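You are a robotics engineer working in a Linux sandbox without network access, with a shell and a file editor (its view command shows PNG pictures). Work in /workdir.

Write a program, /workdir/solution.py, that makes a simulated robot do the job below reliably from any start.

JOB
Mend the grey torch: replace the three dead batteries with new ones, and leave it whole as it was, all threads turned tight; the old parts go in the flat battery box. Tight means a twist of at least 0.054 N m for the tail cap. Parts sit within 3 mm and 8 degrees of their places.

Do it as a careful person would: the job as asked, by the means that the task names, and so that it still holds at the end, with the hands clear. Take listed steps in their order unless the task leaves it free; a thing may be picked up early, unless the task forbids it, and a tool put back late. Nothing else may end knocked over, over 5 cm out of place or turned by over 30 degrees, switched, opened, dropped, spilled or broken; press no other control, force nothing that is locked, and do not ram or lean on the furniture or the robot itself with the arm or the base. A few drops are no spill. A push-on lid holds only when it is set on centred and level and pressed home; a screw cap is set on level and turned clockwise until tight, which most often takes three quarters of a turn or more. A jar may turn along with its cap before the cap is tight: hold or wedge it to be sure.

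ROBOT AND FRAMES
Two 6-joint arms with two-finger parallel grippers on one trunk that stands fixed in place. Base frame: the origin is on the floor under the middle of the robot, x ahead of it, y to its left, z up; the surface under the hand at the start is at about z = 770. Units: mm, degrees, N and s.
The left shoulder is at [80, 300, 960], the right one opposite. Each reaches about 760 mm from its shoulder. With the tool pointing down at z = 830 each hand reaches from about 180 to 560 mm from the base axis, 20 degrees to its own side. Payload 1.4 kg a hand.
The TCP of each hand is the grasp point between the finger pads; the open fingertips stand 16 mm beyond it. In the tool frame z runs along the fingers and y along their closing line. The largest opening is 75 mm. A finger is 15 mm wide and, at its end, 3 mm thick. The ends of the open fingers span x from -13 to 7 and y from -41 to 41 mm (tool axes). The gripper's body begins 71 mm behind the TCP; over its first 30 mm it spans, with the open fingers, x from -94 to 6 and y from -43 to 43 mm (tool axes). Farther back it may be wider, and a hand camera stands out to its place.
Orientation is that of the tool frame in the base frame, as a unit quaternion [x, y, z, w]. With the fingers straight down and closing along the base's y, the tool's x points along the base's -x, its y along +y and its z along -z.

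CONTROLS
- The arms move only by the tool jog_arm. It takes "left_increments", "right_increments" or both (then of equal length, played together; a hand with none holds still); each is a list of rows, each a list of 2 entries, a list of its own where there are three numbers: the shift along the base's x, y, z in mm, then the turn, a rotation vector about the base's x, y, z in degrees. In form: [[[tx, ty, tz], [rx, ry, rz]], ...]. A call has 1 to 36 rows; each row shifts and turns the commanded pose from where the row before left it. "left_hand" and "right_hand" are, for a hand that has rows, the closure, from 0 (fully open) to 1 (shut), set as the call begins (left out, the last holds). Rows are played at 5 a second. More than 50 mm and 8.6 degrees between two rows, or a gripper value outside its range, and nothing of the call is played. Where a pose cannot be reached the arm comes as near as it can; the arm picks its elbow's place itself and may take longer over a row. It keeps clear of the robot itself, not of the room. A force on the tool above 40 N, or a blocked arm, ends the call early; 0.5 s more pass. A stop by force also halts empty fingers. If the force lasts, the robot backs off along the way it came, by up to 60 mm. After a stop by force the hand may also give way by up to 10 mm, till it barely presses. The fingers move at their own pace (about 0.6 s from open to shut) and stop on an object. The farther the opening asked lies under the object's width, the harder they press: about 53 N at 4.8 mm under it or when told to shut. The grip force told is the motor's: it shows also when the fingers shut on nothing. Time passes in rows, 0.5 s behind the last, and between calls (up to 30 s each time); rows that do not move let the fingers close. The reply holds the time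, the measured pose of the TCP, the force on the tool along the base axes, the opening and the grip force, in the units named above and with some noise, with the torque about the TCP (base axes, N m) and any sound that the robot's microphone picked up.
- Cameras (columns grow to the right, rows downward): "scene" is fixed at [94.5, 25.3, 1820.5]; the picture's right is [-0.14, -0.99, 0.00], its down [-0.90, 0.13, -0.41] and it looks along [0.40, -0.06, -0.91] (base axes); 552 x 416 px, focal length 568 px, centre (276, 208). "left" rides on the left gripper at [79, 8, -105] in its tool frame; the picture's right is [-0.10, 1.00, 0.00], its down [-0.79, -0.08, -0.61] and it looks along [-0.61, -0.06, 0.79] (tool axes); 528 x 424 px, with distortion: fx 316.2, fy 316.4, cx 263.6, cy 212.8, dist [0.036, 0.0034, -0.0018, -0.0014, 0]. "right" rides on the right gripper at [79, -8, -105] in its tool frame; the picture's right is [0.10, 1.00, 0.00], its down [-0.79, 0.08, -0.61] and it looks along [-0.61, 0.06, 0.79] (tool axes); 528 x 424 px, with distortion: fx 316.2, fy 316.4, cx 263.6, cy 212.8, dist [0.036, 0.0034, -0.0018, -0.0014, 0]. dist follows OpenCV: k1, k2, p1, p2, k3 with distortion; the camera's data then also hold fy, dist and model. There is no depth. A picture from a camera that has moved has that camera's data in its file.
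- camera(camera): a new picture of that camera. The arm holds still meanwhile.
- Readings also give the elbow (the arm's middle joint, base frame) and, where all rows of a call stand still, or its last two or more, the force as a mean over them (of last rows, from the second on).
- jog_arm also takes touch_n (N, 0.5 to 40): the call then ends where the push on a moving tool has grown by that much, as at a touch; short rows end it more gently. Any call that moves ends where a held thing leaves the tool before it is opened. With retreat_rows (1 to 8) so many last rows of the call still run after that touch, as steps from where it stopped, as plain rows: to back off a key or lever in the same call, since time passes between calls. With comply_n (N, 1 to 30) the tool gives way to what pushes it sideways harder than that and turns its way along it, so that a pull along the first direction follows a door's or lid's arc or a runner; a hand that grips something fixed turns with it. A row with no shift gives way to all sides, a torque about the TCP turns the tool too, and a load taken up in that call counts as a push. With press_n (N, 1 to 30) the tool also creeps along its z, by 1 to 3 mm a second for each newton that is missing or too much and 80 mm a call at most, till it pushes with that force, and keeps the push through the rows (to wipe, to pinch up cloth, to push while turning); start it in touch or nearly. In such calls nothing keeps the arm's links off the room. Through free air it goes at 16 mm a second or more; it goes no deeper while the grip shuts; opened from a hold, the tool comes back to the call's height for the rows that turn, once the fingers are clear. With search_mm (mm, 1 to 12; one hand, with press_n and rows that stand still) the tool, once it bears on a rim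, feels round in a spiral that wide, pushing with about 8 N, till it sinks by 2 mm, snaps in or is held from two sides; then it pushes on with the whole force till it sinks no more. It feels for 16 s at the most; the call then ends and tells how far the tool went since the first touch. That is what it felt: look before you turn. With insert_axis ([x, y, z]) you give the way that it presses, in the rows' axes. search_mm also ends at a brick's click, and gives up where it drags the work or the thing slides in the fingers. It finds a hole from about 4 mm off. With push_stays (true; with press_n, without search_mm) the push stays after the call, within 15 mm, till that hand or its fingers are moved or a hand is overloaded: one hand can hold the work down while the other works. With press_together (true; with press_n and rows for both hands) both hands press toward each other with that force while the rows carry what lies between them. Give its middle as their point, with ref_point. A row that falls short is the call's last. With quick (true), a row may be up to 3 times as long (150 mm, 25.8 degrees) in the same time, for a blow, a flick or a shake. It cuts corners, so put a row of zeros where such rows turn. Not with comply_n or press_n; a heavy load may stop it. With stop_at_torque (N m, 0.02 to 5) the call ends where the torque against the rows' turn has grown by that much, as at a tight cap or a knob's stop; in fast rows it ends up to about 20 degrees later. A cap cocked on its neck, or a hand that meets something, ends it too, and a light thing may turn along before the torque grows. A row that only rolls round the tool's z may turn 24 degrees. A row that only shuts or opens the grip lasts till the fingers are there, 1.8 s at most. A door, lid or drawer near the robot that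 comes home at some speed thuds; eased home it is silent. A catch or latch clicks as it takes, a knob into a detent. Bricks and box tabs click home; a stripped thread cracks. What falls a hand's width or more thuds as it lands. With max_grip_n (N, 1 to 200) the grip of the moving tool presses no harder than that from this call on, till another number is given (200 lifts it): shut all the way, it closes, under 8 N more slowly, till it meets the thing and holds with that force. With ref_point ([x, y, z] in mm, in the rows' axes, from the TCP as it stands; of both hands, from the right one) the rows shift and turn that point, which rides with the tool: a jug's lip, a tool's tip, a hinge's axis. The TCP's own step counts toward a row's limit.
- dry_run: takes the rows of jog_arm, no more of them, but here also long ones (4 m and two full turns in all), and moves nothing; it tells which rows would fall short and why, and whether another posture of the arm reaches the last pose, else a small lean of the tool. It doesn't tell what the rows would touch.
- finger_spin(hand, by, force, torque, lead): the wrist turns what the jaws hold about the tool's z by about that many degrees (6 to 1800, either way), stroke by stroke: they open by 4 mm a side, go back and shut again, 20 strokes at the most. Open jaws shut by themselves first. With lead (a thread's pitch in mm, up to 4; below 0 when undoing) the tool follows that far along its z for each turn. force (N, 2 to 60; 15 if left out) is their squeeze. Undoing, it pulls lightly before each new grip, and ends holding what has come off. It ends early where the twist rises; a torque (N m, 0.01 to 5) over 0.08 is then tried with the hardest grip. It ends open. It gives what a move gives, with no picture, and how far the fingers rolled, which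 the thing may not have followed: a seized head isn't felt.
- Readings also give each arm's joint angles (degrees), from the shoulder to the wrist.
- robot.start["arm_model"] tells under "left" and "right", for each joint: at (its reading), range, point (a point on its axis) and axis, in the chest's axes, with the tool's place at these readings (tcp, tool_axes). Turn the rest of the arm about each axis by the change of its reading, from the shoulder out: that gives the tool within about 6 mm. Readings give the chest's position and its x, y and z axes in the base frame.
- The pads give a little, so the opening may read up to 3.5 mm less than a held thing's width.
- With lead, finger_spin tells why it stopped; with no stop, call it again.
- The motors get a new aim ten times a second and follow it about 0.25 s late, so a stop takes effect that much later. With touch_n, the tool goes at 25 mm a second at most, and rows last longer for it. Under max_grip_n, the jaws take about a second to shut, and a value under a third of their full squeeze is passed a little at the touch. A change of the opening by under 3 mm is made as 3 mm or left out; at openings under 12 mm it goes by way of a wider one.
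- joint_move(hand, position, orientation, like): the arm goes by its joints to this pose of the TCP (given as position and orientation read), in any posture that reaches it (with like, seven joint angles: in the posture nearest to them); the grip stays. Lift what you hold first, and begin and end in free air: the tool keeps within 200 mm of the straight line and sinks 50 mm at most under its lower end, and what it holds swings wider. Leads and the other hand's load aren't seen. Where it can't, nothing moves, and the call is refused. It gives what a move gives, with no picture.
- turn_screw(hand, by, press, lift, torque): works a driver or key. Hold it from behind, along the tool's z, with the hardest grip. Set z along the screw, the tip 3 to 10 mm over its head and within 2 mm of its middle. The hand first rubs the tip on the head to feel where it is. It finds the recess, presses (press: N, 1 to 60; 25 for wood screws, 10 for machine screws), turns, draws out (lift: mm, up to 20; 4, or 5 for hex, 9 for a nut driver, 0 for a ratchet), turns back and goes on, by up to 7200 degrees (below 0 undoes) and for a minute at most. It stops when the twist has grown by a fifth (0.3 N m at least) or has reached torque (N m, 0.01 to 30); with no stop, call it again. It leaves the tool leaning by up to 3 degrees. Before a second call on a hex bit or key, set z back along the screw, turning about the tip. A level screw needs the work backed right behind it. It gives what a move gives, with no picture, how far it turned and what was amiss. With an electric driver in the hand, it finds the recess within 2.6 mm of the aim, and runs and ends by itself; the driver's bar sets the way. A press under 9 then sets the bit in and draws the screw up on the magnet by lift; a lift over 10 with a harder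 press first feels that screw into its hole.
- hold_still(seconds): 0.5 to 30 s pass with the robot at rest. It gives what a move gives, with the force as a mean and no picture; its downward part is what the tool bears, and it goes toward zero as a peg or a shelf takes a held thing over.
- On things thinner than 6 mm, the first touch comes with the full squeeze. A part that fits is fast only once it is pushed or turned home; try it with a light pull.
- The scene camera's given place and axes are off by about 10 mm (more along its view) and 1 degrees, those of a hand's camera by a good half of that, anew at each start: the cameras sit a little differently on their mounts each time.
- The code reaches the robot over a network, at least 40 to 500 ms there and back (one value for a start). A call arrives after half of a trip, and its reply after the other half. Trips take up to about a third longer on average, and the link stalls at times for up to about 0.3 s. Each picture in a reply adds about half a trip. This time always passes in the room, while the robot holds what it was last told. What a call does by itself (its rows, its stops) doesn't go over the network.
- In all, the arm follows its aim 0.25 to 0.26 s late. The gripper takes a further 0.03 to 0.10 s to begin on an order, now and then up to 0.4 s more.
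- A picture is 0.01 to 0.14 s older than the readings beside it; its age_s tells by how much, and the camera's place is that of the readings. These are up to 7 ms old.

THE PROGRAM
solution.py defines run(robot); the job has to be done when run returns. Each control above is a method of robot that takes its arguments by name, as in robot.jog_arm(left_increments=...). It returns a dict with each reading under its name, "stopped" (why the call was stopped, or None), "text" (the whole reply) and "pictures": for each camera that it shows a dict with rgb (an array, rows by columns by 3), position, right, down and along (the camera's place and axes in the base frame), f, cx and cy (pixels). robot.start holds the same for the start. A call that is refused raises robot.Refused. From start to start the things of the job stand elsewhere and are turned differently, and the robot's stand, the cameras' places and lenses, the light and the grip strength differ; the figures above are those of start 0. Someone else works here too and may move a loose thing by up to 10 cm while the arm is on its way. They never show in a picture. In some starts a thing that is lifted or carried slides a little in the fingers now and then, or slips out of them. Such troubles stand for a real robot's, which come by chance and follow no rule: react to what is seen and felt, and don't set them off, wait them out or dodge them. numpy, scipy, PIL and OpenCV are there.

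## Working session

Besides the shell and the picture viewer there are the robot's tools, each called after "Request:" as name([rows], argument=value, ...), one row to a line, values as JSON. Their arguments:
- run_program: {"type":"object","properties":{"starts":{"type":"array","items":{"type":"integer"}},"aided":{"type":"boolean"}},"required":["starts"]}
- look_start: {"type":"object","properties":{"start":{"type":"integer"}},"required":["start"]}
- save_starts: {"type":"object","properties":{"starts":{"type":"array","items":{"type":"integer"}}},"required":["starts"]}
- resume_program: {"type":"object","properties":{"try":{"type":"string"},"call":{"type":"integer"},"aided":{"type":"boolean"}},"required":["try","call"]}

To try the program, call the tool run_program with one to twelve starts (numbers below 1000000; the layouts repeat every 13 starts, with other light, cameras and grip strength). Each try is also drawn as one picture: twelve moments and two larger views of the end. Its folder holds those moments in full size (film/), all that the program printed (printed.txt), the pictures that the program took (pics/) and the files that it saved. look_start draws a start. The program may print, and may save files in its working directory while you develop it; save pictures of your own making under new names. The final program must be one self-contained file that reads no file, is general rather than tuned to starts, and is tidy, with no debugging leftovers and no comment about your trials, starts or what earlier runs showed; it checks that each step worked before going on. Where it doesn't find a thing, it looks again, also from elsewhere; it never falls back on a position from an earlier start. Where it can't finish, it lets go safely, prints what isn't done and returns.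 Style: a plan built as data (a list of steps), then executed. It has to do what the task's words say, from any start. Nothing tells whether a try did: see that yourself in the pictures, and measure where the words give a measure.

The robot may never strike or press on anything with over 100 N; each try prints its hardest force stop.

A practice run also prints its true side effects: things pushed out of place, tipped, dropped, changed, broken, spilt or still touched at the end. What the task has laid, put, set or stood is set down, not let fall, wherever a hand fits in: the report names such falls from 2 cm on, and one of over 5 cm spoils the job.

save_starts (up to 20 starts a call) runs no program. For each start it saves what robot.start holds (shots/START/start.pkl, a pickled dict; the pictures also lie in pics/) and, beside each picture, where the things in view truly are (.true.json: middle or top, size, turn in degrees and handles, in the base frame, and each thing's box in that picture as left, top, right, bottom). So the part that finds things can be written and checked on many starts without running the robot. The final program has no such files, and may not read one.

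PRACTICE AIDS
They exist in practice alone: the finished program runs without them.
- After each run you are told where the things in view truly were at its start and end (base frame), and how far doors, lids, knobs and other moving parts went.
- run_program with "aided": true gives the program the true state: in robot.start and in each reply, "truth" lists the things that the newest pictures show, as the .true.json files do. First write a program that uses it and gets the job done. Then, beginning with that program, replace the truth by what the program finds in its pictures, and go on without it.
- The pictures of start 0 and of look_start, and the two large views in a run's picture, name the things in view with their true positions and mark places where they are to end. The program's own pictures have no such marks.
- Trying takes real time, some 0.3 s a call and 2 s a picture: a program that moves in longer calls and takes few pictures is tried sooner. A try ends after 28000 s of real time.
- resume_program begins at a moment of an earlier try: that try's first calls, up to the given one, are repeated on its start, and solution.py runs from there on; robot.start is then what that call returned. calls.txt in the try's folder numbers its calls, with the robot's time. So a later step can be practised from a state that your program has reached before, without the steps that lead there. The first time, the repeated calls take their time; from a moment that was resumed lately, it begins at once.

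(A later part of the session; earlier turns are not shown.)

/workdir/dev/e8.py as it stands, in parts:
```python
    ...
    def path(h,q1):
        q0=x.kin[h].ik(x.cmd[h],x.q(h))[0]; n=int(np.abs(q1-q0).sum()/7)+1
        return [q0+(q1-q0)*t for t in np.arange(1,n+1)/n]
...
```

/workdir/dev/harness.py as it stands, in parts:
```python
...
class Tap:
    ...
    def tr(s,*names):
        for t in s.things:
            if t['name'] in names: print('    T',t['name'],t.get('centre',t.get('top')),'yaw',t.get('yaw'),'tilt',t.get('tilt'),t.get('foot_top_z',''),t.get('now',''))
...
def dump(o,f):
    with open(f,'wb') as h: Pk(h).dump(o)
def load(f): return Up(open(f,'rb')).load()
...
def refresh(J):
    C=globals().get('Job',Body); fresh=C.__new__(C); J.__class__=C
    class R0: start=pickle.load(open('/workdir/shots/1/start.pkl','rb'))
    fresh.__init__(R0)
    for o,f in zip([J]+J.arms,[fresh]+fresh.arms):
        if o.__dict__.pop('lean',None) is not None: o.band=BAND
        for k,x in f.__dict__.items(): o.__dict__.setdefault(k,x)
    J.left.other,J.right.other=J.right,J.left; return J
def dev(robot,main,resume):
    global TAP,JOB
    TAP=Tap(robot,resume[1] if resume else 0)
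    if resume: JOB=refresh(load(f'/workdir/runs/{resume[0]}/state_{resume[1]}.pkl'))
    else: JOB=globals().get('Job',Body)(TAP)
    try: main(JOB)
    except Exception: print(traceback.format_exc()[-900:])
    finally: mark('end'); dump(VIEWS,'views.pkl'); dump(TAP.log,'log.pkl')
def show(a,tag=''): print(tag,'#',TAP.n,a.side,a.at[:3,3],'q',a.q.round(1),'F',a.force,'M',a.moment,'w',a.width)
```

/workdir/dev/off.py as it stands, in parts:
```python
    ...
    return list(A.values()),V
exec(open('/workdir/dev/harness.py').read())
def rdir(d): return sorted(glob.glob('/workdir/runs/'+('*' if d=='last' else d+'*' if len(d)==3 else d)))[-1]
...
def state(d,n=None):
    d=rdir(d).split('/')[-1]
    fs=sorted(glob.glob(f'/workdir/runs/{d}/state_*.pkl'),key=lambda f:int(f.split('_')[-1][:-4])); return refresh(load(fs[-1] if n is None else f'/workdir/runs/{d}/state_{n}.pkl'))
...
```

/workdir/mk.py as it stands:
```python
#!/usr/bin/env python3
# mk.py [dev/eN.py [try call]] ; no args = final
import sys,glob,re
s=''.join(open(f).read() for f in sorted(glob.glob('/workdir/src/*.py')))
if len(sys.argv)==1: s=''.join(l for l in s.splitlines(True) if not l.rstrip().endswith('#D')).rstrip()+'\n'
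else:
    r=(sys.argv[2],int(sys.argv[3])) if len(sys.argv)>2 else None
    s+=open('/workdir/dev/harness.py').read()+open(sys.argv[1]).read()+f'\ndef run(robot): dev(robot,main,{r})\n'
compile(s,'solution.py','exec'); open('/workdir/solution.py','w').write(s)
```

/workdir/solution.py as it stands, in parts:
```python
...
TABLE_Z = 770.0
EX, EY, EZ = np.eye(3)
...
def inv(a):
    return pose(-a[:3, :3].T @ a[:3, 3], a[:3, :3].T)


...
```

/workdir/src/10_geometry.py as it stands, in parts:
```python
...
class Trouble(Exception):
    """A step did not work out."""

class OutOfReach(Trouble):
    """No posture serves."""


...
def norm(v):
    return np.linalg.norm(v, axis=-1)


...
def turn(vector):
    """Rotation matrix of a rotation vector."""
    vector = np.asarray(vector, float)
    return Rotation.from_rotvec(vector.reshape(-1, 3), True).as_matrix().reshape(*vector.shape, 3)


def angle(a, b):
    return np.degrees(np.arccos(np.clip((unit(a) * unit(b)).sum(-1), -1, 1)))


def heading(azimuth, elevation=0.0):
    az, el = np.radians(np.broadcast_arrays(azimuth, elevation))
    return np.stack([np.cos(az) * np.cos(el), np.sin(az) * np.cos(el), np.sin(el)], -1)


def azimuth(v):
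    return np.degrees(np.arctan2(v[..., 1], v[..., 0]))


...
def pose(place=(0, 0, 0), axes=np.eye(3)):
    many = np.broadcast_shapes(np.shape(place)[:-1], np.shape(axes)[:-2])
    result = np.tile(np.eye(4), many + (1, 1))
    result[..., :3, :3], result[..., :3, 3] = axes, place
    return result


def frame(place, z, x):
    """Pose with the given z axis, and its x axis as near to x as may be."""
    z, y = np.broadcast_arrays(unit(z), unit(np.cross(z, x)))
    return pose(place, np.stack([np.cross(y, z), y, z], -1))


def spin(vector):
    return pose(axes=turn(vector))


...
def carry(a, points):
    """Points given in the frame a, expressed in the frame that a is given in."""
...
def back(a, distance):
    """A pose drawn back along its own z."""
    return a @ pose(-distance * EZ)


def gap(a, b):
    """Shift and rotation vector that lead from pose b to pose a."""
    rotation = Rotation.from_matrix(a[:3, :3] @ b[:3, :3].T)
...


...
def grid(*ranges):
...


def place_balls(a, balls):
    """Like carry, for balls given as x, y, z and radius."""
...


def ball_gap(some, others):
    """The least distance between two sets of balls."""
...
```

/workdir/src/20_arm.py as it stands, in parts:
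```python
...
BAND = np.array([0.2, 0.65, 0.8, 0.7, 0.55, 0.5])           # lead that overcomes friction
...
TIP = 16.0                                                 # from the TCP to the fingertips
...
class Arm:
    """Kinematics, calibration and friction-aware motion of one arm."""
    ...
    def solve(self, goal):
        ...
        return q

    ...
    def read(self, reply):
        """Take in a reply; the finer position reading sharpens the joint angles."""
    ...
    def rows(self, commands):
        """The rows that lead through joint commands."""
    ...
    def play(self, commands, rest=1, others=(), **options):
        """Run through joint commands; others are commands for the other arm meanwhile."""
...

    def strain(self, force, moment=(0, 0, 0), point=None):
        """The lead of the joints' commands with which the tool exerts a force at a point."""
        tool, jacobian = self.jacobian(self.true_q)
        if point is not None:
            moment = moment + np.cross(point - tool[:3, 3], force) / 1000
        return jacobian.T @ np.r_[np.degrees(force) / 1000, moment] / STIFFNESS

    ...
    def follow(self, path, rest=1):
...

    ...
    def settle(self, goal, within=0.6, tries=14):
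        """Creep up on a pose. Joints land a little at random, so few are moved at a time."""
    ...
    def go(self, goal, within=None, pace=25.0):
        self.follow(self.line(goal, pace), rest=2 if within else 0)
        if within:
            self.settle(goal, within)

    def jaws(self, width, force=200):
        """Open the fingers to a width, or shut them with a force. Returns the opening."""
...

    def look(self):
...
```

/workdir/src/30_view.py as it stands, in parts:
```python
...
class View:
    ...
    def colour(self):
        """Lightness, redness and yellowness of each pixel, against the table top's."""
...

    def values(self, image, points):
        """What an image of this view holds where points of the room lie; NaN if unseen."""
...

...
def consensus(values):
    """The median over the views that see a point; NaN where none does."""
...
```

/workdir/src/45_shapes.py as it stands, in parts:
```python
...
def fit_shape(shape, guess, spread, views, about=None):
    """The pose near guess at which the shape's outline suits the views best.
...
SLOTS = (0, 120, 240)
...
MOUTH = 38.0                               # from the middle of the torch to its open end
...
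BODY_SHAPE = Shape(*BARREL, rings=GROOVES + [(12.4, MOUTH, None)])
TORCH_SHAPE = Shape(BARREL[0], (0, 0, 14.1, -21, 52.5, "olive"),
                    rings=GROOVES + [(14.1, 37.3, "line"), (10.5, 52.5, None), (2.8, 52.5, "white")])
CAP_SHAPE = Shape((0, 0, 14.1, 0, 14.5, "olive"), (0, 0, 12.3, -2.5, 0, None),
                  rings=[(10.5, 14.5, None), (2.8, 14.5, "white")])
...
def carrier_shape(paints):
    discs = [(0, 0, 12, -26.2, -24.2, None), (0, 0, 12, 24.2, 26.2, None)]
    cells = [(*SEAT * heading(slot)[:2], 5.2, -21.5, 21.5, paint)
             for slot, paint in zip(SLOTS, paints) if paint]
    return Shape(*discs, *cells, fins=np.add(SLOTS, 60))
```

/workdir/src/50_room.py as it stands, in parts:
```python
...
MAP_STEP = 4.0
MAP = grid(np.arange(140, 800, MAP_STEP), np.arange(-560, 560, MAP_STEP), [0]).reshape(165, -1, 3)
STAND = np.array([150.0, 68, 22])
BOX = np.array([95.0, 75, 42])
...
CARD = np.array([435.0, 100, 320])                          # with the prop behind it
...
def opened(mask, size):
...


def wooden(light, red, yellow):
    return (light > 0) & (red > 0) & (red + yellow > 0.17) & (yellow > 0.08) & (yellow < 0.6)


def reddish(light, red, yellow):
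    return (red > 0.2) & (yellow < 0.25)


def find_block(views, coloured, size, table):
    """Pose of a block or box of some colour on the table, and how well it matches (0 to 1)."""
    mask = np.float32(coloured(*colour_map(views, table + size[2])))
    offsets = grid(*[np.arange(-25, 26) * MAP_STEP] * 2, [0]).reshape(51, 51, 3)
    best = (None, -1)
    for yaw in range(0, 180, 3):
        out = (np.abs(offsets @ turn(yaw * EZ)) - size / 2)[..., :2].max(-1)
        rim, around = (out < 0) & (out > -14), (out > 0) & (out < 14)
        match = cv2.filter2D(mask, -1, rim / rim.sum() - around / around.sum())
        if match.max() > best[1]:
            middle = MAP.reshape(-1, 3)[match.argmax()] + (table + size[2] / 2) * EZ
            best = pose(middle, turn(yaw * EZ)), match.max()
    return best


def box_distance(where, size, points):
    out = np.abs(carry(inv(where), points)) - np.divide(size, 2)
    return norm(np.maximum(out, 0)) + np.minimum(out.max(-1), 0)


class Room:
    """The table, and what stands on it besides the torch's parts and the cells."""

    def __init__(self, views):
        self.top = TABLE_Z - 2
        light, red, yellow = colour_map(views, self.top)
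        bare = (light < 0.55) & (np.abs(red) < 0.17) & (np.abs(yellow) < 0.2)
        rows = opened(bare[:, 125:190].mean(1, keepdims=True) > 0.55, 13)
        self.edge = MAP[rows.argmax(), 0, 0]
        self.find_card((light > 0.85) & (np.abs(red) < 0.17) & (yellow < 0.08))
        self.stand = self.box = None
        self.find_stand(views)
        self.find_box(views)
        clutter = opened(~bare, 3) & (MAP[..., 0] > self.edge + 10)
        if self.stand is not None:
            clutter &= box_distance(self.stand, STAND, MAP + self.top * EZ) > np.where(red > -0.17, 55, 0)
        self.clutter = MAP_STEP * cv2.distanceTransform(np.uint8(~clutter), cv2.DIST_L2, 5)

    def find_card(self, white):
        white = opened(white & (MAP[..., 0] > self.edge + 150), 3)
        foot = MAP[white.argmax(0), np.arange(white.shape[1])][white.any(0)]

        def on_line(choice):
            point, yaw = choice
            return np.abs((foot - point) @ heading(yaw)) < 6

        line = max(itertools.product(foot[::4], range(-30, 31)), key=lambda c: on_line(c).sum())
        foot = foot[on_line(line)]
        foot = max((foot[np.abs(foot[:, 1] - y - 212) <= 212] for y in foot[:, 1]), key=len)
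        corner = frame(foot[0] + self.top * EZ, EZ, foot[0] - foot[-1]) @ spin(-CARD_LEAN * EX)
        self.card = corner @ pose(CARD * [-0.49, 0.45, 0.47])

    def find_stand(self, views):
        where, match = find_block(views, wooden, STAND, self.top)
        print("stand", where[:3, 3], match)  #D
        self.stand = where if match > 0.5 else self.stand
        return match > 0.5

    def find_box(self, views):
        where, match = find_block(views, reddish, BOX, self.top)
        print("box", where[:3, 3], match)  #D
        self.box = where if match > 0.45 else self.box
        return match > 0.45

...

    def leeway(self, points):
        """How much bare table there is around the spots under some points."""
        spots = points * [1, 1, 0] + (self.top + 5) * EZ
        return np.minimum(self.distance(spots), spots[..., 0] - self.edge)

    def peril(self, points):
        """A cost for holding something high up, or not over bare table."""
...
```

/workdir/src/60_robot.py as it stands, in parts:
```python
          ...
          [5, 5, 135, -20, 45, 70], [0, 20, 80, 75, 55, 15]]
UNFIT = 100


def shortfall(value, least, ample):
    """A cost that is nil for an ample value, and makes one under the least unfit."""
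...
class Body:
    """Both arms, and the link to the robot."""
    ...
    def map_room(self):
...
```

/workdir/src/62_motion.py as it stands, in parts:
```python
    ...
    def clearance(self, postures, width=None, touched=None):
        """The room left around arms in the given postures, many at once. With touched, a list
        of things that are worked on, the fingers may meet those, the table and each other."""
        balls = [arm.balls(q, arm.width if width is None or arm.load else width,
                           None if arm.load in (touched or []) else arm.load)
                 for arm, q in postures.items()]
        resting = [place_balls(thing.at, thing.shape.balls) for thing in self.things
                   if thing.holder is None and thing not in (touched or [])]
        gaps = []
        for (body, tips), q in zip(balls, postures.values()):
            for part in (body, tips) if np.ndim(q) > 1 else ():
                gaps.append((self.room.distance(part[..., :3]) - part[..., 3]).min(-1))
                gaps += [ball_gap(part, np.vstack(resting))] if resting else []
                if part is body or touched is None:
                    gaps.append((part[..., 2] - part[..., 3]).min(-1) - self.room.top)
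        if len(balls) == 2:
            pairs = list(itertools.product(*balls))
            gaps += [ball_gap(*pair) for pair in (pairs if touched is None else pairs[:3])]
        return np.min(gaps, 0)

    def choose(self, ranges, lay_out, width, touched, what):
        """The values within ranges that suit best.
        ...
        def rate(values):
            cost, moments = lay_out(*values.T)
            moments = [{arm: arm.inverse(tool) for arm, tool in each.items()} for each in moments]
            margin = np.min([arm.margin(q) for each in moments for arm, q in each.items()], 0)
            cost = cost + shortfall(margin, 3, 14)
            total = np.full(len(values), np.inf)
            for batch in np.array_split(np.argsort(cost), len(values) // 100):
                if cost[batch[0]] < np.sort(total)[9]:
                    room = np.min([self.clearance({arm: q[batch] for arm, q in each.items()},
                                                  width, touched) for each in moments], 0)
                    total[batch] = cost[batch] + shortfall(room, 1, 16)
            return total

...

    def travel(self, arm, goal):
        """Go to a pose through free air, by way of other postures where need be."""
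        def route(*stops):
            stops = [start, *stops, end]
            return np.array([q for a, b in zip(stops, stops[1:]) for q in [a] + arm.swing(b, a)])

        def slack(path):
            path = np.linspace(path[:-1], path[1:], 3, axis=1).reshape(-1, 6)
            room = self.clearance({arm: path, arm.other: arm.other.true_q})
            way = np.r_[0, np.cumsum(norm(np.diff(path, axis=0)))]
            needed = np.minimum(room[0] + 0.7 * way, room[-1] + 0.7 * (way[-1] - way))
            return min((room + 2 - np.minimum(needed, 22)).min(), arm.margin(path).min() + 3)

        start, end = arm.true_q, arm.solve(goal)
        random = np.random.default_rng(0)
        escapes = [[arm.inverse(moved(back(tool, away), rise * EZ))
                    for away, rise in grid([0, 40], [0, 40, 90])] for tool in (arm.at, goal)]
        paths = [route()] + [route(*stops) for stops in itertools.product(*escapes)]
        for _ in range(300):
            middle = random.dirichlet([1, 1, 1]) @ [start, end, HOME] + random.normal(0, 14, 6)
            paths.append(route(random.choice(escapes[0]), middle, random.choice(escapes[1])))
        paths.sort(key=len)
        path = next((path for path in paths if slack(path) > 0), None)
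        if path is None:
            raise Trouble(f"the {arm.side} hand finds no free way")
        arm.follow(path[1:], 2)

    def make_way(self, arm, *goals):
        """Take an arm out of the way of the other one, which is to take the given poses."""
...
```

View /workdir/v/a.png

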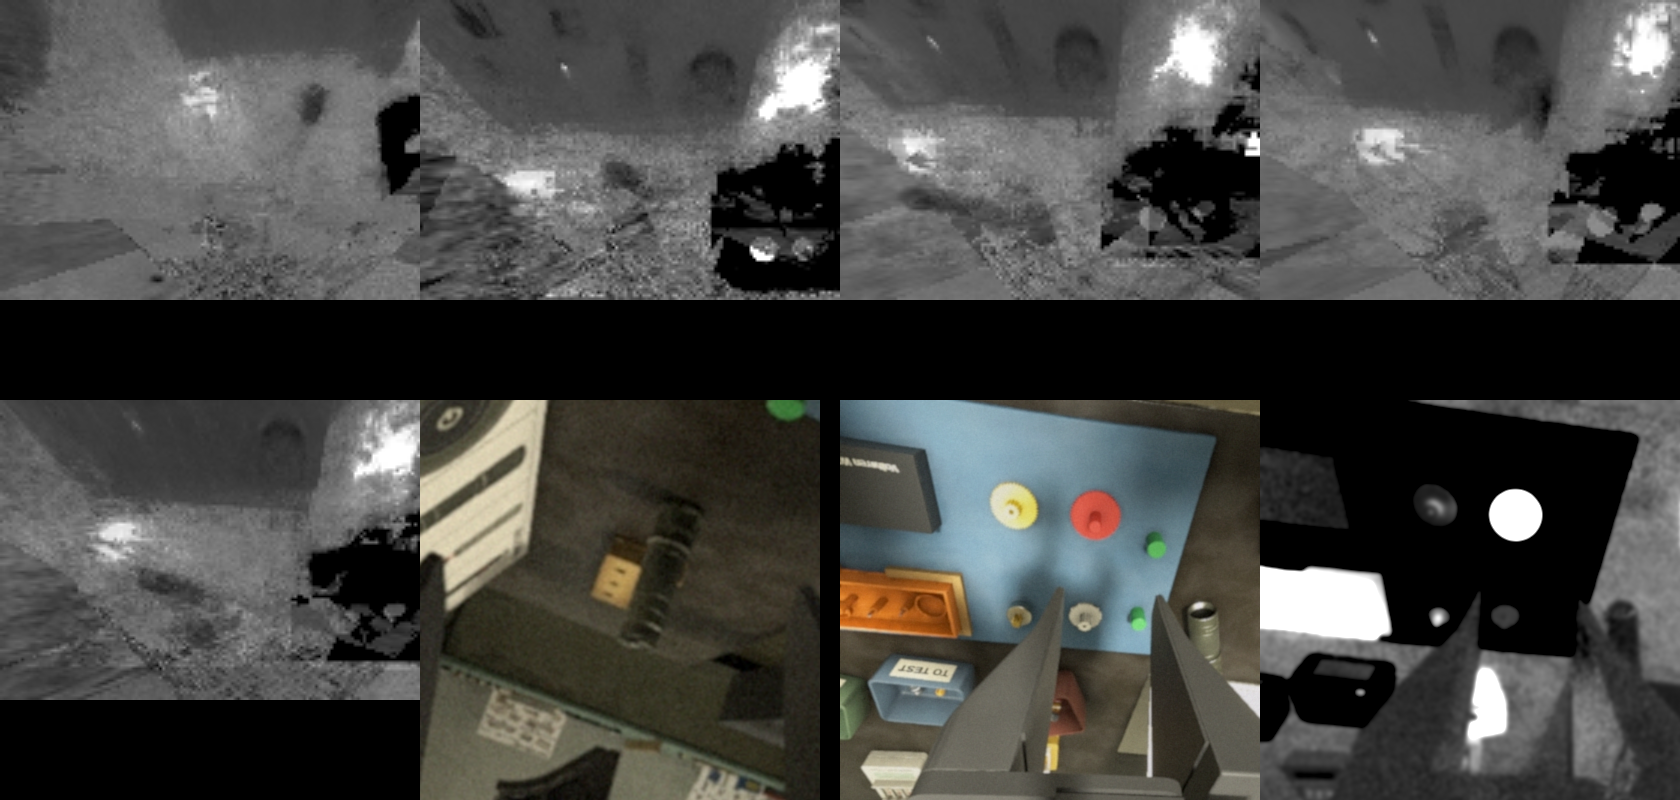

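```bash
cd /workdir && python3 - <<'E'
s=open('src/50_room.py').read()
a=s.index("def wooden"); b=s.index("def box_distance")
s=s[:a]+'''def wooden(light, red, yellow):
    return (light > 0.3) & (red > 0) & (red + yellow > 0.17) & (yellow < 0.6)


def reddish(light, red, yellow):
    return (red > 0.2) & (yellow < 0.25)


def bright_red(light, red, yellow):
    return red > 0.45


def white(light, red, yellow):
    return (light > 0.5) & (np.abs(red) < 0.2) & (yellow < 0.08)


def olive(light, red, yellow):
    return (np.abs(cv2.GaussianBlur(red, (0, 0), 2) + 0.11) < 0.07) & (light < 1)


def power_symbol(light, red, yellow):
    spot = cv2.GaussianBlur(light, (0, 0), 2.5) - cv2.GaussianBlur(light, (0, 0), 6)
    return np.clip(cv2.dilate(spot, np.ones((5, 5))) * 3, 0, 1.5) * (np.abs(red) < 0.2)


def sightings(views, likeness, size, height, allowed=True, count=1):
    """The places at a height where an oblong patch of a certain look stands out most, as
    poses with x along the patch, each with how well it matches (about 0 to 1)."""
    images = [np.float32(likeness(*cv2.split(view.colour()))) for view in views]
    seen = np.nan_to_num(consensus([view.values(image, MAP + height * EZ)
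                                    for view, image in zip(views, images)]))
    half = int(size[0] * 0.6 / MAP_STEP) + 4
    offsets = grid(*[np.arange(-half, half + 1) * MAP_STEP] * 2, [0]).reshape(2 * half + 1, -1, 3)
    yaws, matches = np.arange(0, 180, 180 if size[0] == size[1] else 4), []
    for yaw in yaws:
        out = (np.abs(offsets @ turn(yaw * EZ))[..., :2] - np.divide(size[:2], 2)).max(-1)
        rim, around = (out < 0) & (out > -14), (out > 1) & (out < 13)
        matches.append(cv2.filter2D(seen, -1, rim / rim.sum() - around / around.sum()))
    match, yaws, found = np.max(matches, 0) * allowed, yaws[np.argmax(matches, 0)], []
    for _ in range(count):
        best = np.unravel_index(match.argmax(), match.shape)
        found.append((pose(MAP[best] + height * EZ, turn(yaws[best] * EZ)), match[best]))
        match[norm(MAP - MAP[best]) < 20] = 0
    return found


'''+s[b:]
s=s.replace("where, match = find_block(views, wooden, STAND, self.top)","[(where, match)] = sightings(views, wooden, STAND, self.top + STAND[2])")
s=s.replace("where, match = find_block(views, reddish, BOX, self.top)","[(where, match)] = sightings(views, reddish, BOX, self.top + BOX[2])")
s=s.replace("box_distance(where, size, points)\n                 for","box_distance(back(where, size[2] / 2), size, points)\n                 for")
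s=s.replace("box_distance(self.stand, STAND, MAP + self.top * EZ)","box_distance(self.stand, STAND, MAP + self.stand[2, 3] * EZ)")
s=s.replace("def find_card(self, white):\n        white = opened(white &","def find_card(self, paper):\n        paper = opened(paper &").replace("MAP[white.argmax(0), np.arange(white.shape[1])][white.any(0)]","MAP[paper.argmax(0), np.arange(paper.shape[1])][paper.any(0)]")
s=s.replace("        self.top = TABLE_Z - 2\n","        self.top = TABLE_Z - 2.5\n")
open('src/50_room.py','w').write(s)
E
cat > src/55_things.py <<'E'
# ---------------------------------------------------------------- the things of the job

class Thing:
    """A loose part. Its z axis points to the torch's tail, or to a cell's plus end.

    upright and lying tell how to spot it at rest: a likeness, and the height above the table
    at which that shows."""

    def __init__(self, name, shape, upright, lying):
        self.name, self.shape, self.upright, self.lying = name, shape, upright, lying
        self.place = None                  # its pose, while it rests
        self.holder = self.grip = None     # the arm that holds it, and its pose in that tool

    @property
    def at(self):
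        return self.place if self.holder is None else self.holder.at @ self.grip

    def seen_at(self, where):
        self.place = where
        if self.holder is not None:
            self.grip = inv(self.holder.at) @ where

    def pass_to(self, arm):
        """Note that an arm, or none, holds it from now on."""
        where = self.at
        if self.holder is not None:
            self.holder.load = None
        self.holder = arm
        if arm is not None:
            arm.load = self
        self.seen_at(where)


class Grasp:
    """A way to hold a round thing, at any turn about its axis.

    The point of the axis at the height along lies depth beyond the TCP. At a pitch of 0 the
    axis points along the tool's x, and at 90 to the wrist; pitches holds the ranges allowed."""

    def __init__(self, along, depth, pitches, opening, width, force, within=0.8):
        self.along, self.depth, self.pitches = along, depth, np.array(pitches, float)
        self.opening, self.width, self.force, self.within = opening, width, force, within

    def pitch(self, share):
        index, rest = np.divmod(np.minimum(share, 0.999) * len(self.pitches), 1)
        low, high = self.pitches[np.int_(index)].T
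        return low + rest * (high - low)

    def grip(self, share):
        """The thing's pose in the tool; share (0 to 1) picks one of the pitches."""
        return back(frame([-0.4, 0, self.depth], heading(0, -self.pitch(share)), EY), self.along)

    def tool(self, where, phase, share):
        return where @ twirl(phase) @ inv(self.grip(share))


class EndGrasp(Grasp):
    """A grasp with a finger on each end."""

    def grip(self, share):
        return frame([-1.5, 0, self.depth], heading(self.pitch(share)), EZ)


def twirl(degrees):
    return spin(np.multiply.outer(degrees, EZ))


def placed(x, y, z, bearing, elevation, phase):
    """A pose given by its place, the heading of its z axis and its turn about that."""
    place = np.stack(np.broadcast_arrays(x, y, z), -1)
    return frame(place, heading(bearing, elevation), heading(bearing, elevation + 90)) @ twirl(phase)


def aligned(where, like):
    """A round thing's pose, turned about its axis to be most like another."""
    return frame(where[:3, 3], where[:3, 2], like[:3, 0])


BY_TAIL = Grasp(43, 0, [(40, 95)], 56, 27.5, 45, within=1)
BY_BARREL = Grasp(6, 3, [(0, 0)], 56, 27.5, 50, within=1)
BY_CAP = Grasp(3.5, TIP, [(90, 90)], 46, 27.5, 30)
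BY_ENDS = EndGrasp(0, 7, [(90, 90), (-90, -90)], 72, 52.8, 45)


E
cat > src/64_handling.py <<'E'
    # -- finding things

    def look_at(self, arm, target, way, distance):
        """A picture of a place, taken as nearly along a given way as may be."""
        def eye(across, along, roll, far):
            gaze = np.stack([across, along, -np.ones_like(roll)], -1)
            return back(frame(target, gaze, heading(roll)), far) @ inv(GAZE)

        def lay_out(*values):
            tool = eye(*values)
            height = carry(tool, TIP * EZ)[:, 2] - self.room.top
            return (angle((tool @ GAZE)[:, :3, 2], way) / 8 + np.abs(values[3] - distance) / 50
                    + shortfall(height, distance - 170, distance - 165)), [{arm: tool}]

        goal = eye(*self.choose([(-1, 1.5), (-1.2, 1.2), (-150, 150), (distance, distance + 90)],
                                lay_out, None, None, "look"))
        self.make_way(arm.other, goal, back(goal, -80))
        self.travel(arm, goal)
        arm.play([], 2)
        return arm.look()

    def scan(self, arm, target, distance=310):
        """Pictures of a part of the table from three sides."""
        if arm.load is None and arm.width < 70:
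            arm.jaws(75)
        target = np.r_[target[:2], self.room.top]
        outward = azimuth(target - arm.pivots[0])
        return [self.look_at(arm, target, heading(outward + side, -68), distance)
                for side in (-85, 0, 85)]

    def fit_resting(self, thing, guess, views, spread=5.0):
        upright = abs(guess[2, 2]) > 0.7
        phase = 25 if thing.shape.fins else 0
        about = frame(guess[:3, 3], EZ, guess[:3, 0 if upright else 2])
        turns = [0.3, 0.3, phase] if upright else [phase, 1, spread]
        return fit_shape(thing.shape, guess, [spread, spread, 1.5] + turns, views, about)

    def spot(self, thing, views):
        """Search pictures for a resting thing, and note its place if it is there."""
        others = [each.at[:3, 3] for each in self.things if each is not thing and not each.holder]
        allowed = (MAP[..., 0] > self.room.edge) & self.room.before_card(MAP)
        for place in others:
            allowed &= norm((MAP - place)[..., :2]) > 9
        shape, guesses = thing.shape, []
        for likeness, height, foot in thing.upright:
            for where, match in sightings(views, likeness, (9, 9), self.room.top + height, allowed, 3):
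                guesses.append((back(where, height - foot + shape.low), match))
        size = shape.high - shape.low, 2 * shape.radius
        for where, match in sightings(views, thing.lying, size, self.room.top + shape.radius,
                                      allowed, 2):
            guesses += [(back(frame(where[:3, 3], way * where[:3, 0], EZ),
                              (shape.low + shape.high) / 2), match) for way in (1, -1)]
        fits = [self.fit_resting(thing, guess, views) for guess, match in guesses if match > 0.2]
        print("  spot", thing.name, [round(float(m), 2) for _, m in guesses], [(w[:3, 3].round(), round(float(s), 2)) for w, s in fits])  #D
        where, strength = max(fits, key=lambda fit: fit[1], default=(None, 0))
        if strength > FOUND:
            thing.seen_at(where)
        return strength > FOUND

E
python3 - <<'E'
s=open('/workdir/src/60_robot.py').read()
s=s.replace("UNFIT = 100\n","""GAZE = frame([79, 0, -105], heading(180, 65), EX)           # a line of sight past the fingers
UNFIT = 100
FOUND = 0.3                                                # edges this strong show a thing
""")
open('/workdir/src/60_robot.py','w').write(s)
s=open('/workdir/src/50_room.py').read()
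s=s.replace('''    def leeway(''','''    def before_card(self, points):
        spots = points * [1, 1, 0] + self.top * EZ
        across, behind, _ = np.moveaxis(carry(inv(self.card), spots), -1, 0)
        return (np.abs(across) > CARD[0] / 2) | (behind < -CARD[1] / 2)

    def leeway(''')
open('/workdir/src/50_room.py','w').write(s)
E
cat > dev/e16.py <<'E'
def main(j):
    L,R=j.arms; t=time.time(); j.map_room(); j.views=j.scan(L,[380,220])+j.scan(R,[420,-60]); j.survey=[]
    j.torch=Thing('torch',TORCH_SHAPE,[(power_symbol,104.5,0)],olive); print(j.spot(j.torch,j.views),time.time()-t)
E
./mk.py dev/e16.py 014_start3 72
```

```text
(no output)
```

Request:
resume_program(try="014_start3", call=72, aided=true)

```text
start 3: the program ran to its end; ended at 165 s after 0 calls; force stops 0; side effects: none; picture: runs/025_start3/film.png
truly, at the start (base frame, mm): torch middle [316.0, 228.0, 822.0], turned -39.0 degrees; new white battery middle [387.0, 355.0, 798.0], turned 149.0 degrees; new white battery middle [386.0, 310.0, 798.0], turned 149.0 degrees; new white battery middle [386.0, 265.0, 798.0], turned 149.0 degrees; tail cap middle [316.0, 228.0, 867.0], turned -39.0 degrees; flat battery box top [556.0, -125.0, 773.0], turned -77.0 degrees; lower case middle [415.0, -305.0, 796.0], turned -90.0 degrees; battery stand middle [404.0, 310.0, 781.0], turned -91.0 degrees; grey torch button middle [316.0, 228.0, 875.0], slid to -0.0 (shut 0.0, open 2.0); assembly board middle [355.0, -305.0, 779.0], turned -90.0 degrees; upper case middle [305.0, -305.0, 792.0], turned -90.0 degrees; grey torch zoom head middle [316.0, 228.0, 786.0], slid to 0.0 (shut 0.0, open 14.0); dynamo middle [415.0, -170.0, 791.0], turned -90.0 degrees; lamp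 board middle [415.0, -440.0, 794.0], turned -90.0 degrees; test battery box middle [542.0, -280.0, 791.0], turned -95.0 degrees; untested alkaline battery middle [542.0, -306.0, 779.0], turned 17.0 degrees
truly, at the end (base frame, mm): torch middle [316.0, 228.0, 822.0], turned -39.0 degrees; new white battery middle [387.0, 355.0, 798.0], turned 149.0 degrees; new white battery middle [386.0, 310.0, 798.0], turned 149.0 degrees; new white battery middle [386.0, 265.0, 798.0], turned 149.0 degrees; tail cap middle [316.0, 228.0, 867.0], turned -39.0 degrees; flat battery box top [556.0, -125.0, 773.0], turned -77.0 degrees; upper case middle [305.0, -305.0, 792.0], turned -90.0 degrees; assembly board middle [355.0, -305.0, 779.0], turned -90.0 degrees; grey torch zoom head middle [316.0, 228.0, 786.0], slid to 0.0 (shut 0.0, open 14.0); battery stand middle [404.0, 310.0, 781.0], turned -91.0 degrees; lower case middle [415.0, -305.0, 796.0], turned -90.0 degrees; lamp board middle [415.0, -440.0, 794.0], turned -90.0 degrees; winding crank middle [305.0, -472.0, 790.0], turned -90.0 degrees; middle gear middle [310.0, -170.0, 786.0], turned -90.0 degrees; dynamo middle [415.0, -170.0, 791.0], turned -90.0 degrees; front lens middle [415.0, -500.0, 794.0], turned -90.0 degrees
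truly, parts that move: grey torch button slides from 0 (shut) to 2 (open) mm: -0 at the start, -0 to -0 on the way, -0 at the end; grey torch zoom head slides from 0 (shut) to 14 (open) mm: 0 at the start, 0 to 0 on the way, 0 at the end
stand [400.  304.  789.5] 0.80507165
box [ 544.  -120.   809.5] 0.795467
(*self.choose([(-1, 1.5), (-1.2, 1.2), (-150, 150), (distance, distance + 90)],
                ~~~~~~~~~~~^^^^^^^^^^^^^^^^^^^^^^^^^^^^^^^^^^^^^^^^^^^^^^^^^^^^^^^^^^^^^^^^^^
                            lay_out, None, None, "look"))
                            ^^^^^^^^^^^^^^^^^^^^^^^^^^^^
  File "solution.py", line 1148, in choose
    total = rate(values)
  File "solution.py", line 1132, in rate
    cost, moments = lay_out(*values.T)
                    ~~~~~~~^^^^^^^^^^^
  File "solution.py", line 1217, in lay_out
    tool = eye(*values)
  File "solution.py", line 1214, in eye
    return back(frame(target, gaze, heading(roll)), far) @ inv(GAZE)
           ~~~~^^^^^^^^^^^^^^^^^^^^^^^^^^^^^^^^^^^^^^^^^
  File "solution.py", line 93, in back
    return a @ pose(-distance * EZ)
                    ~~~~~~~~~~^~~~
ValueError: operands could not be broadcast together with shapes (12000,) (3,) 

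== mark 72 t=0 end
```

```bash
cd /workdir && sed -i 's/return a @ pose(-distance \* EZ)/return a @ pose(np.multiply.outer(distance, -EZ))/' src/10_geometry.py && python3 - <<'E'
s=open('/workdir/dev/harness.py').read()
s=s.replace("    TAP=Tap(robot,resume[1] if resume else 0)\n","    TAP=Tap(robot,resume[1] if resume else 0); import sys; out=sys.stdout; sys.stdout=open('log.txt','w',buffering=1)\n")
s=s.replace("print(traceback.format_exc()[-900:])","print(traceback.format_exc()); print(traceback.format_exc()[-200:],file=out)")
s=s.replace("dump(TAP.log,'log.pkl')","dump(TAP.log,'log.pkl'); sys.stdout=out")
open('/workdir/dev/harness.py','w').write(s)
E
cat > dev/mock.py <<'E'
# kinematic mock: planning only
exec(open('/workdir/dev/off.py').read())
import builtins
class TAP: n=0; t=0; tr=staticmethod(lambda *a:None)
def mark(t=''): pass
def _play(a,commands,rest=1,others=(),**o):
    n=0
    for x,cs in((a,commands),(a.other,others)):
        n=max(n,len(x.rows(cs)))
        for c in cs: x.q=np.clip(x.q,c-BAND,c+BAND)
    TAP.n+=1; TAP.t+=(n+rest)*.2+.9
Arm.play=_play
def _look(a): TAP.n+=1; TAP.pics+=1
Arm.look=_look
def _jaws(a,w,force=200): TAP.n+=1; TAP.t+=2; a.width=w; return w
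Arm.jaws=_jaws
Arm.strain=lambda *a,**k:np.zeros(6)
def fit_shape(shape,guess,*a,**k): return guess,1.
def layout(s):
    f=f'/workdir/dev/lay{s}.pkl'
    if not os.path.exists(f):
        j=state(f'014_start{s}',72); j.T={(t['name'],tuple(t.get('centre',t.get('top')))) for v in j.survey for t in v.truth}; j.map_room(); j.survey=[]; dump(j,f)
    TAP.n=TAP.t=TAP.pics=0; return refresh(load(f))
E
./mk.py dev/e16.py 014_start3 72; cat > dev/t16.py <<'E'
exec(open('/workdir/dev/mock.py').read())
for s in (0,3):
    j=layout(s); t=time.time(); j.scan(j.left,[380,220]); j.scan(j.right,[420,-60]); print(time.time()-t,TAP.t)
E
python3 dev/t16.py
```

```text
stand [504.  124.  789.5] 0.8384109
box [ 644.  -340.   809.5] 0.6578784
  choose look [ -0.07  -0.4   70.48 310.  ] 0.03
  choose look [  0.39  -0.1   73.73 310.  ] 0.0
  choose look [  0.13   0.38 -96.84 310.  ] 0.01
  choose look [  0.25  -0.32 108.46 310.54] 0.04
  choose look [  0.34   0.22  98.37 310.  ] 0.01
  choose look [ -0.19   0.35  89.07 310.  ] 0.03
0.9181468486785889 38.1
stand [400.  304.  789.5] 0.80507165
box [ 544.  -120.   809.5] 0.795467
  choose look [ -0.06  -0.4  -54.55 310.  ] 0.01
  choose look [  0.39  -0.1  150.   310.  ] 0.0
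  choose look [  0.13   0.38  39.47 310.  ] 0.01
  choose look [  0.25  -0.32 111.93 310.  ] 0.01
  choose look [  0.34   0.23 101.99 310.6 ] 0.02
  choose look [ -0.2    0.35 -43.31 310.  ] 0.01
1.047868251800537 46.3
```

```bash
cd /workdir && python3 - <<'E'
s=open('src/62_motion.py').read()
s=s.replace('''            cost = cost + shortfall(margin, 3, 14)
''','''            way = sum(norm(q - arm.q) for arm, q in moments[0].items())
            cost = cost + shortfall(margin, 3, 14) + way / 300
''')
s=s.replace("def travel(self, arm, goal):","def travel(self, arm, goal):").replace("arm.follow(path[1:], 2)","arm.follow(path[1:], 3)")
s=s.rstrip()+'''

    def press(self, force, point, rows=3):
        """Have the left hand push on what the right one holds, and that one push back."""
        left, right = (np.linspace(arm.command, arm.q + arm.bias
                                   + arm.strain(arm.sign * force, point), rows + 1)[1:]
                       for arm in self.arms)
        self.left.play(left, 2, right)

    def relax(self):
        self.press(np.zeros(3), np.zeros(3), 1)

'''
open('src/62_motion.py','w').write(s)
s=open('src/20_arm.py').read()
s=s.replace("def strain(self, force, moment=(0, 0, 0), point=None):","def strain(self, force, point):").replace('''        if point is not None:
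            moment = moment + np.cross(''','''        moment = np.cross(''')
s=s.replace("rest=2 if within else 0)","rest=2)")
open('src/20_arm.py','w').write(s)
s=open('src/55_things.py').read()
s=s.replace('''
    def tool(self, where, phase, share):
        return where @ twirl(phase) @ inv(self.grip(share))
''','')
a=s.index("def placed("); b=s.index("BY_TAIL")
s=s[:a]+'''def placed(x, y, z, bearing, elevation):
    """A round thing's pose, given by its place and the heading of its axis."""
    place = np.stack(np.broadcast_arrays(x, y, z), -1)
    return frame(place, heading(bearing, elevation), heading(bearing + 90))


def aim(where, grip, swivel):
    """The tool's pose for a grip on a round thing. The swivel about the thing's axis is
    counted from where the fingers point down or, at an upright thing, ahead."""
    around = frame(where[..., :3, 3], where[..., :3, 2],
                   np.where(np.abs(where[..., 2:3, 2]) > 0.95, EX, -EZ))
    return around @ twirl(swivel - azimuth(grip[..., 2, :3] + 0.2 * grip[..., 0, :3])) @ inv(grip)


def raised(a, height):
    return pose(height * EZ) @ a


'''+s[b:]
s=s.replace("Grasp(6, 3, [(0, 0)], 56","Grasp(6, 6, [(0, 0)], 50")
open('src/55_things.py','w').write(s)
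s=open('src/10_geometry.py').read()
s=s.replace('''class OutOfReach''','''class Lost(Trouble):
    """A thing is not where it should be."""

    def __init__(self, thing):
        super().__init__(f"the {thing.name} is not where it should be")
        self.thing = thing


class OutOfReach''')
open('src/10_geometry.py','w').write(s)
s=open('src/64_handling.py').read().replace("        arm.play([], 2)\n        return arm.look()","        return arm.look()")
s+='''    def measure(self, thing, views):
        """Correct a thing's pose from pictures in which it should be about where expected."""
        if thing.holder is None:
            where, strength = self.fit_resting(thing, thing.at, views)
        else:
            lengthwise = np.abs(thing.grip[:3, 2])
            shifts = [2, 0.3, 1.5] if views[-1].side == thing.holder.side else [3, 3, 3]
            turns = [0.7, 3, 0.7] * (1 - lengthwise) + 12 * lengthwise * bool(len(thing.shape.fins))
            where, strength = fit_shape(thing.shape, thing.at, np.r_[shifts, turns], views,
                                        back(thing.holder.at, -8))
        print("  measure", TAP.n, thing.name, gap(where, thing.at), round(float(strength), 2))  #D
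        if strength < FOUND:
            raise Lost(thing)
        thing.seen_at(where)

    # -- taking and leaving things

    def close_in(self, arm, thing, goal, within, distances=(55, 25)):
        """Bring the open fingers around a thing by sight; goal() is the pose for that."""
        self.travel(arm, back(goal(), distances[0]))
        views = [arm.look()]
        self.measure(thing, views)
        for distance in distances[1:] + (0,):
            arm.go(back(goal(), distance), 2 * within, pace=10)
            views.append(arm.look())
            self.measure(thing, views[-2:])
        arm.settle(goal(), within)

    def grip(self, arm, thing, grasp):
        if abs(arm.jaws(0, grasp.force) - grasp.width) > 3:
            print("  grip", arm.width)  #D
            arm.jaws(grasp.opening)
            arm.go(back(arm.at, 40))
            raise Trouble(f"the {arm.side} hand got no proper hold of the {thing.name}")
        print("  grip", TAP.n, thing.name, arm.width)  #D

    def tips_above_table(self, tool, width):
        tips = grid([-6, 5], [-width / 2 - 3, width / 2 + 3], [TIP])
        return shortfall(carry(tool, tips)[..., 2].min(-1) - self.room.top, 0, 2)

    def pick(self, arm, thing, grasp, cost=lambda tool: 0):
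        """Lift a resting thing."""
        def lay_out(swivel, share):
            tool = aim(thing.at, grasp.grip(share), swivel)
            return (cost(tool) + angle(tool[:, :3, 2], -EZ) / 60
                    + self.tips_above_table(tool, grasp.opening),
                    [{arm: each} for each in (tool, back(tool, 55), raised(tool, 40))])

        swivel, share = self.choose([(-180, 180), (0, 1)], lay_out, grasp.opening, [thing],
                                    f"pick up the {thing.name}")

        def goal():
            return aim(thing.at, grasp.grip(share), swivel)

        self.make_way(arm.other, goal(), back(goal(), 70))
        arm.jaws(grasp.opening)
        self.close_in(arm, thing, goal, grasp.within)
        self.grip(arm, thing, grasp)
        thing.pass_to(arm)
        arm.go(raised(arm.at, 40), pace=6)

    def choose_spot(self, arm, upright, cost, next_arm=None, grasp=None):
        """The tool's pose for setting its load down on bare table, where another grasp can
        take it up again. cost(where) tells which spots are to be preferred."""
        thing, shape = arm.load, arm.load.shape
        height = self.room.top + (-shape.low if upright else shape.radius)

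        def lay_out(x, y, bearing, swivel, share):
            where = placed(x, y, height, bearing, 90 * upright)
            tool = aim(where, thing.grip, swivel)
            moments = [{arm: each} for each in (tool, back(tool, 55), raised(tool, 40))]
            if next_arm is not None:
                later = aim(where, grasp.grip(share), 0)
                moments += [{next_arm: later}, {next_arm: back(later, 55)}]
            return (cost(where) + self.crowding(thing, where) + 5 * np.abs(tool[:, 2, 1])
                    + self.tips_above_table(tool, arm.width + 12)), moments

        x, y, bearing, swivel, _ = self.choose(
            [(self.room.edge, 520), (-220, 420), (-180, 180), np.array([-12, 12]) * (1 + 14 * upright),
             (0, 1)], lay_out, 30, [thing], f"set down the {thing.name}")
        return aim(placed(x, y, height, bearing, 90 * upright), thing.grip, swivel)

    def crowding(self, thing, where):
        """A cost for leaving a thing near others, or where it may roll off the table."""
        balls = place_balls(where, thing.shape.balls)
        gaps = [(self.room.leeway(balls[..., :3]) - balls[..., 3]).min(-1)]
        gaps += [ball_gap(balls, place_balls(each.at, each.shape.balls)) - 8
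                 for each in self.things if each is not thing and each.holder is None]
        brink = np.maximum(self.room.edge + 110 - where[:, 0, 3], 0) / 60
        return shortfall(np.min(gaps, 0), 8, 40) + brink + np.abs(where[:, 1, 2])

    def set_down(self, arm, goal):
        """Lower the load to the tool pose goal. The fingers first fence it in till it is still."""
        thing = arm.load
        self.make_way(arm.other, goal, back(goal, 70))
        self.travel(arm, raised(goal, 35))
        where = goal @ thing.grip
        self.check_grip(arm)
        goal = where @ inv(thing.grip)
        arm.go(raised(goal, 5), 1.5, pace=8)
        arm.settle(raised(goal, 0.5), 0.8, tries=5)
        thing.pass_to(None)
        width = arm.width
        arm.jaws(width + 5)
        arm.play([], 6)
        arm.jaws(min(width + 16, 75))
        arm.go(back(arm.at, 50), pace=8)
        self.measure(thing, [arm.look()])

    def check_grip(self, arm):
        """Look whether the load has slid in the fingers."""
        thing, before = arm.load, arm.load.grip
        self.measure(thing, [arm.look()])
        slide = gap(thing.grip, before)
        if norm(slide[:3]) < 2 and angle(thing.grip[:3, 2], before[:3, 2]) < 3:
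            thing.grip = before

    def meet(self, arm, grip, other_grips, what, cost=lambda tool, other: 0, slope=(-70, 70)):
        """Where both hands can work on one axis: an arm has a given grip on it, and the other
        one each of other_grips(share). Takes the arm there; returns the other's swivel and share.
        """
        def lay_out(x, y, z, bearing, elevation, swivel, other_swivel, share):
            where = placed(x, y, z, bearing, elevation)
            tool = aim(where, grip, swivel)
            grips = other_grips(share)
            first = aim(where, grips[0], other_swivel)
            others = [first @ grips[0] @ inv(each) for each in grips]
            return (self.room.peril(where[:, :3, 3]) + cost(tool, first),
                    [{arm: tool, arm.other: other} for other in others + [back(first, 55)]]
                    + [{arm: back(tool, 45)}])

        *place, swivel, other_swivel, share = self.choose(
            [(max(self.room.edge, 220), 440), (-120, 140), (830, 1000), (-180, 180), slope,
             (-100, 100), (-180, 180), (0, 1)], lay_out, 45, [each.load for each in self.arms], what)
        tool = aim(placed(*place), grip, swivel)
        self.make_way(arm.other, tool)
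        self.travel(arm, tool)
        arm.settle(tool, 2)
        return other_swivel, share

    def hand_over(self, thing, grasp, cost=lambda tool, other: 0):
        giver, taker = thing.holder, thing.holder.other
        swivel, share = self.meet(giver, thing.grip, lambda share: [grasp.grip(share)],
                                  f"hand over the {thing.name}", cost)
        taker.jaws(grasp.opening)
        self.close_in(taker, thing, lambda: aim(thing.at, grasp.grip(share), swivel), grasp.within)
        self.grip(taker, thing, grasp)
        thing.pass_to(taker)
        self.relax()
        giver.jaws(min(giver.width + 20, 75))
        giver.go(back(giver.at, 45), pace=10)


'''
open('src/64_handling.py','w').write(s)
s=open('src/55_things.py').read()
s=s.replace('''            arm.load = self
        self.seen_at(where)
''','''            arm.load = self
        self.seen_at(where)
        if arm is not None:
            axis = self.grip[:3, 2]
            squared = axis * (EY if abs(axis[1]) > 0.7 else 1 - EY)
            self.grip = frame(self.grip[:3, 3] * (1 - EY), squared, self.grip[:3, 0])
''').replace('''holds it from now on."""''','''holds it from now on. Fingers centre and square it."""''')
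open('src/55_things.py','w').write(s)
s=open('src/45_shapes.py').read().replace("fins=np.add(SLOTS, 60)","fins=[slot + 60 for slot in SLOTS]"); open('src/45_shapes.py','w').write(s)
E
cat > src/70_job.py <<'E'
# ---------------------------------------------------------------- the steps of the job

STROKE = 160                               # degrees by which one grip turns the cap
ON_CAP = back(BY_CAP.grip(0), MOUTH)       # the torch's pose in the hand that turns its cap


class Job(Body):
    """The right hand holds the work, and the left one works on it."""

    def __init__(self, robot):
        super().__init__(robot)
        self.torch = Thing("torch", TORCH_SHAPE, [(power_symbol, 104.5, 0)], olive)
        self.cap = Thing("tail cap", CAP_SHAPE, [(power_symbol, 17, 0)], olive)
        self.carrier = Thing("carrier", carrier_shape(["red"] * 3), [], bright_red)
        self.torch_place = None

    def take_stock(self):
        self.map_room()
        views = self.scan(self.right, [420, -60]) + self.scan(self.left, [380, 220])
        self.room.find_stand(views)
        if not self.spot(self.torch, views):
            raise Trouble("the torch is not in sight")
        self.things = [self.torch]

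    def take_torch(self):
        self.pick(self.left, self.torch, BY_TAIL)
        self.torch_place = self.torch.place
        self.hand_over(self.torch, BY_BARREL)

    def present_tail(self):
        """Hold the torch so that the left hand can turn about its axis. Returns that hand's
        pose as a function of its turn."""
        turns = np.array([0, -0.5, -0.25, 0.25, 0.5]) * STROKE
        swivel, _ = self.meet(self.right, self.torch.grip,
                              lambda share: [ON_CAP @ twirl(each) for each in turns],
                              "turn the cap", slope=(30, 70))
        return lambda turned=0: aim(self.torch.at, ON_CAP, swivel + turned)

    def roll(self, hand_pose, start, end):
        turns = np.linspace(start, end, int(abs(end - start) / 7) + 2)[1:]
        self.left.follow(self.left.solve(hand_pose(turns)), 2)

    def cap_comes_off(self):
        """Pull lightly at the cap."""
        def distance():
            return carry(inv(self.torch.at), self.left.at[:3, 3])[2]

        before = distance()
        self.press(6 * self.torch.at[:3, 2], self.left.at[:3, 3])
        self.relax()
        print("  pull", TAP.n, round(distance() - before, 1), self.left.width)  #D
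        return distance() - before > 4

    def unscrew_cap(self):
        left, hand_pose = self.left, self.present_tail()
        left.jaws(BY_CAP.opening)
        self.close_in(left, self.torch, lambda: hand_pose(-STROKE / 2), 0.8, (55, 20))
        for _ in range(14):
            self.grip(left, self.cap, BY_CAP)
            self.roll(hand_pose, -STROKE / 2, STROKE / 2)
            if self.cap_comes_off():
                break
            left.jaws(BY_CAP.opening)
            self.roll(hand_pose, STROKE / 2, -STROKE / 2)
            self.measure(self.torch, [left.look()])
            left.settle(hand_pose(-STROKE / 2), 1)
        else:
            raise Trouble("the tail cap does not come off")
        self.torch.shape, self.torch.upright = BODY_SHAPE, []
        self.cap.place = left.at @ BY_CAP.grip(0)
        self.cap.pass_to(left)
        self.things.append(self.cap)
        left.go(back(left.at, 30), pace=8)

    def park_cap(self):
        self.set_down(self.left, self.choose_spot(self.left, True, lambda at: -at[:, 1, 3] / 200))


E
cat > dev/t16.py <<'E'
exec(open('/workdir/dev/mock.py').read())
Body.grip=lambda s,a,t,g:a.jaws(g.width); Job.cap_comes_off=lambda s:True
for s in map(int,sys.argv[1:]):
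    j=layout(s); t=time.time(); j.torch.place=pose(np.array([p for n,p in j.T if n=='torch'][0])-[3,0,2.5]); j.things=[j.torch]; print('---',s)
    try: j.take_torch(); j.unscrew_cap(); j.park_cap()
    except Trouble as e: print('TROUBLE',e,[f.name for f in traceback.extract_tb(e.__traceback__)])
    print(round(time.time()-t,1),TAP.t,TAP.n)
E
python3 dev/t16.py 0 3 4 11 | grep -v "measure\|grip"
```

```text
--- 0
  choose pick up the torch [23.07  0.44] 0.9
  choose hand over the torch [422.84  27.97 830.   113.34  34.49  51.5   -9.84   0.29] 1.5Traceback (most recent call last):
  File "/workdir/dev/t16.py", line 5, in <module>
    try: j.take_torch(); j.unscrew_cap(); j.park_cap()
         ~~~~~~~~~~~~^^
  File "<string>", line 1471, in take_torch
  File "<string>", line 1436, in hand_over
  File "<string>", line 1312, in close_in
  File "<string>", line 1297, in measure
AttributeError: 'NoneType' object has no attribute 'side'
```

```bash
cd /workdir && python3 - <<'E'
s=open('src/62_motion.py').read()
s=s.replace('''arm.load else width,
                           None if arm.load in (touched or []) else arm.load)''','''arm.load else width, arm.load)''')
open('src/62_motion.py','w').write(s)
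s=open('src/64_handling.py').read().replace("(830, 1000)","(850, 1000)"); open('src/64_handling.py','w').write(s)
s=open('dev/mock.py').read().replace("TAP.pics+=1\n","TAP.pics+=1; return a\n"); open('dev/mock.py','w').write(s)
E
wc -l src/*; python3 dev/t16.py 0 3 4 11 | grep -v "measure\|grip"
```

```text
  132 src/10_geometry.py
  267 src/20_arm.py
   85 src/30_view.py
  169 src/40_calibrate.py
  162 src/45_shapes.py
  143 src/50_room.py
   92 src/55_things.py
   68 src/60_robot.py
  113 src/62_motion.py
  211 src/64_handling.py
   78 src/70_job.py
 1520 total
--- 0
  choose pick up the torch [23.07  0.44] 0.9
  choose hand over the torch [433.51 -96.07 850.   101.2   27.22  48.05 -14.51   0.16] 1.65
  choose turn the cap [416.73 -22.62 850.   134.39  30.04 -32.56   3.83   0.25] 2.34
  choose set down the tail cap [434.12 420.    -7.14 -58.68   0.86] -1.72
2.9 97.19999999999999 48
--- 3
  choose pick up the torch [165.57   0.91] 0.1
  choose hand over the torch [420.21 116.38 850.   120.86  40.39  45.11 -12.75   0.01] 1.51
  choose turn the cap [410.2   58.09 850.   113.68  37.58  -9.72  35.56   0.8 ] 2.34
  choose set down the tail cap [337.97 420.   103.5  -69.33   0.57] -1.82
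2.8 82.59999999999998 46
stand [420.  168.  789.5] 0.86283785
box [ 524.  -296.   809.5] 0.7615341
--- 4
  choose pick up the torch [-111.51    0.26] 1.09
  choose hand over the torch [ 352.93 -117.65  850.    115.66   44.92   77.49   -0.05    0.63] 1.4
  choose turn the cap [ 369.19 -105.06  855.84  115.73   46.85   -4.2    31.44    0.38] 2.58
  choose set down the tail cap [367.83 420.    98.22 -53.87   0.97] -1.84
2.8 85.0 44
stand [380.  272.  789.5] 0.8312755
box [ 496.  -156.   809.5] 0.8233692
--- 11
  choose pick up the torch [146.99   0.91] 0.14
  choose hand over the torch [347.86  49.05 880.87 141.49  50.05  35.94 -14.76   0.06] 1.74
  choose turn the cap [375.54  37.1  850.18 142.33  32.57 -11.62  -9.51   0.85] 1.26
  choose set down the tail cap [ 286.22  420.   -134.35  -69.75    0.9 ] -1.79
2.6 91.29999999999998 49
```

```bash
cd /workdir && cat > dev/e16.py <<'E'
def main(j):
    for f in (j.take_stock,j.take_torch,j.unscrew_cap,j.park_cap):
        f(); j.survey=[]; TAP.tr('torch','tail cap'); mark(f.__name__)
E
./mk.py dev/e16.py 014_start3 72
```

```text
(no output)
```

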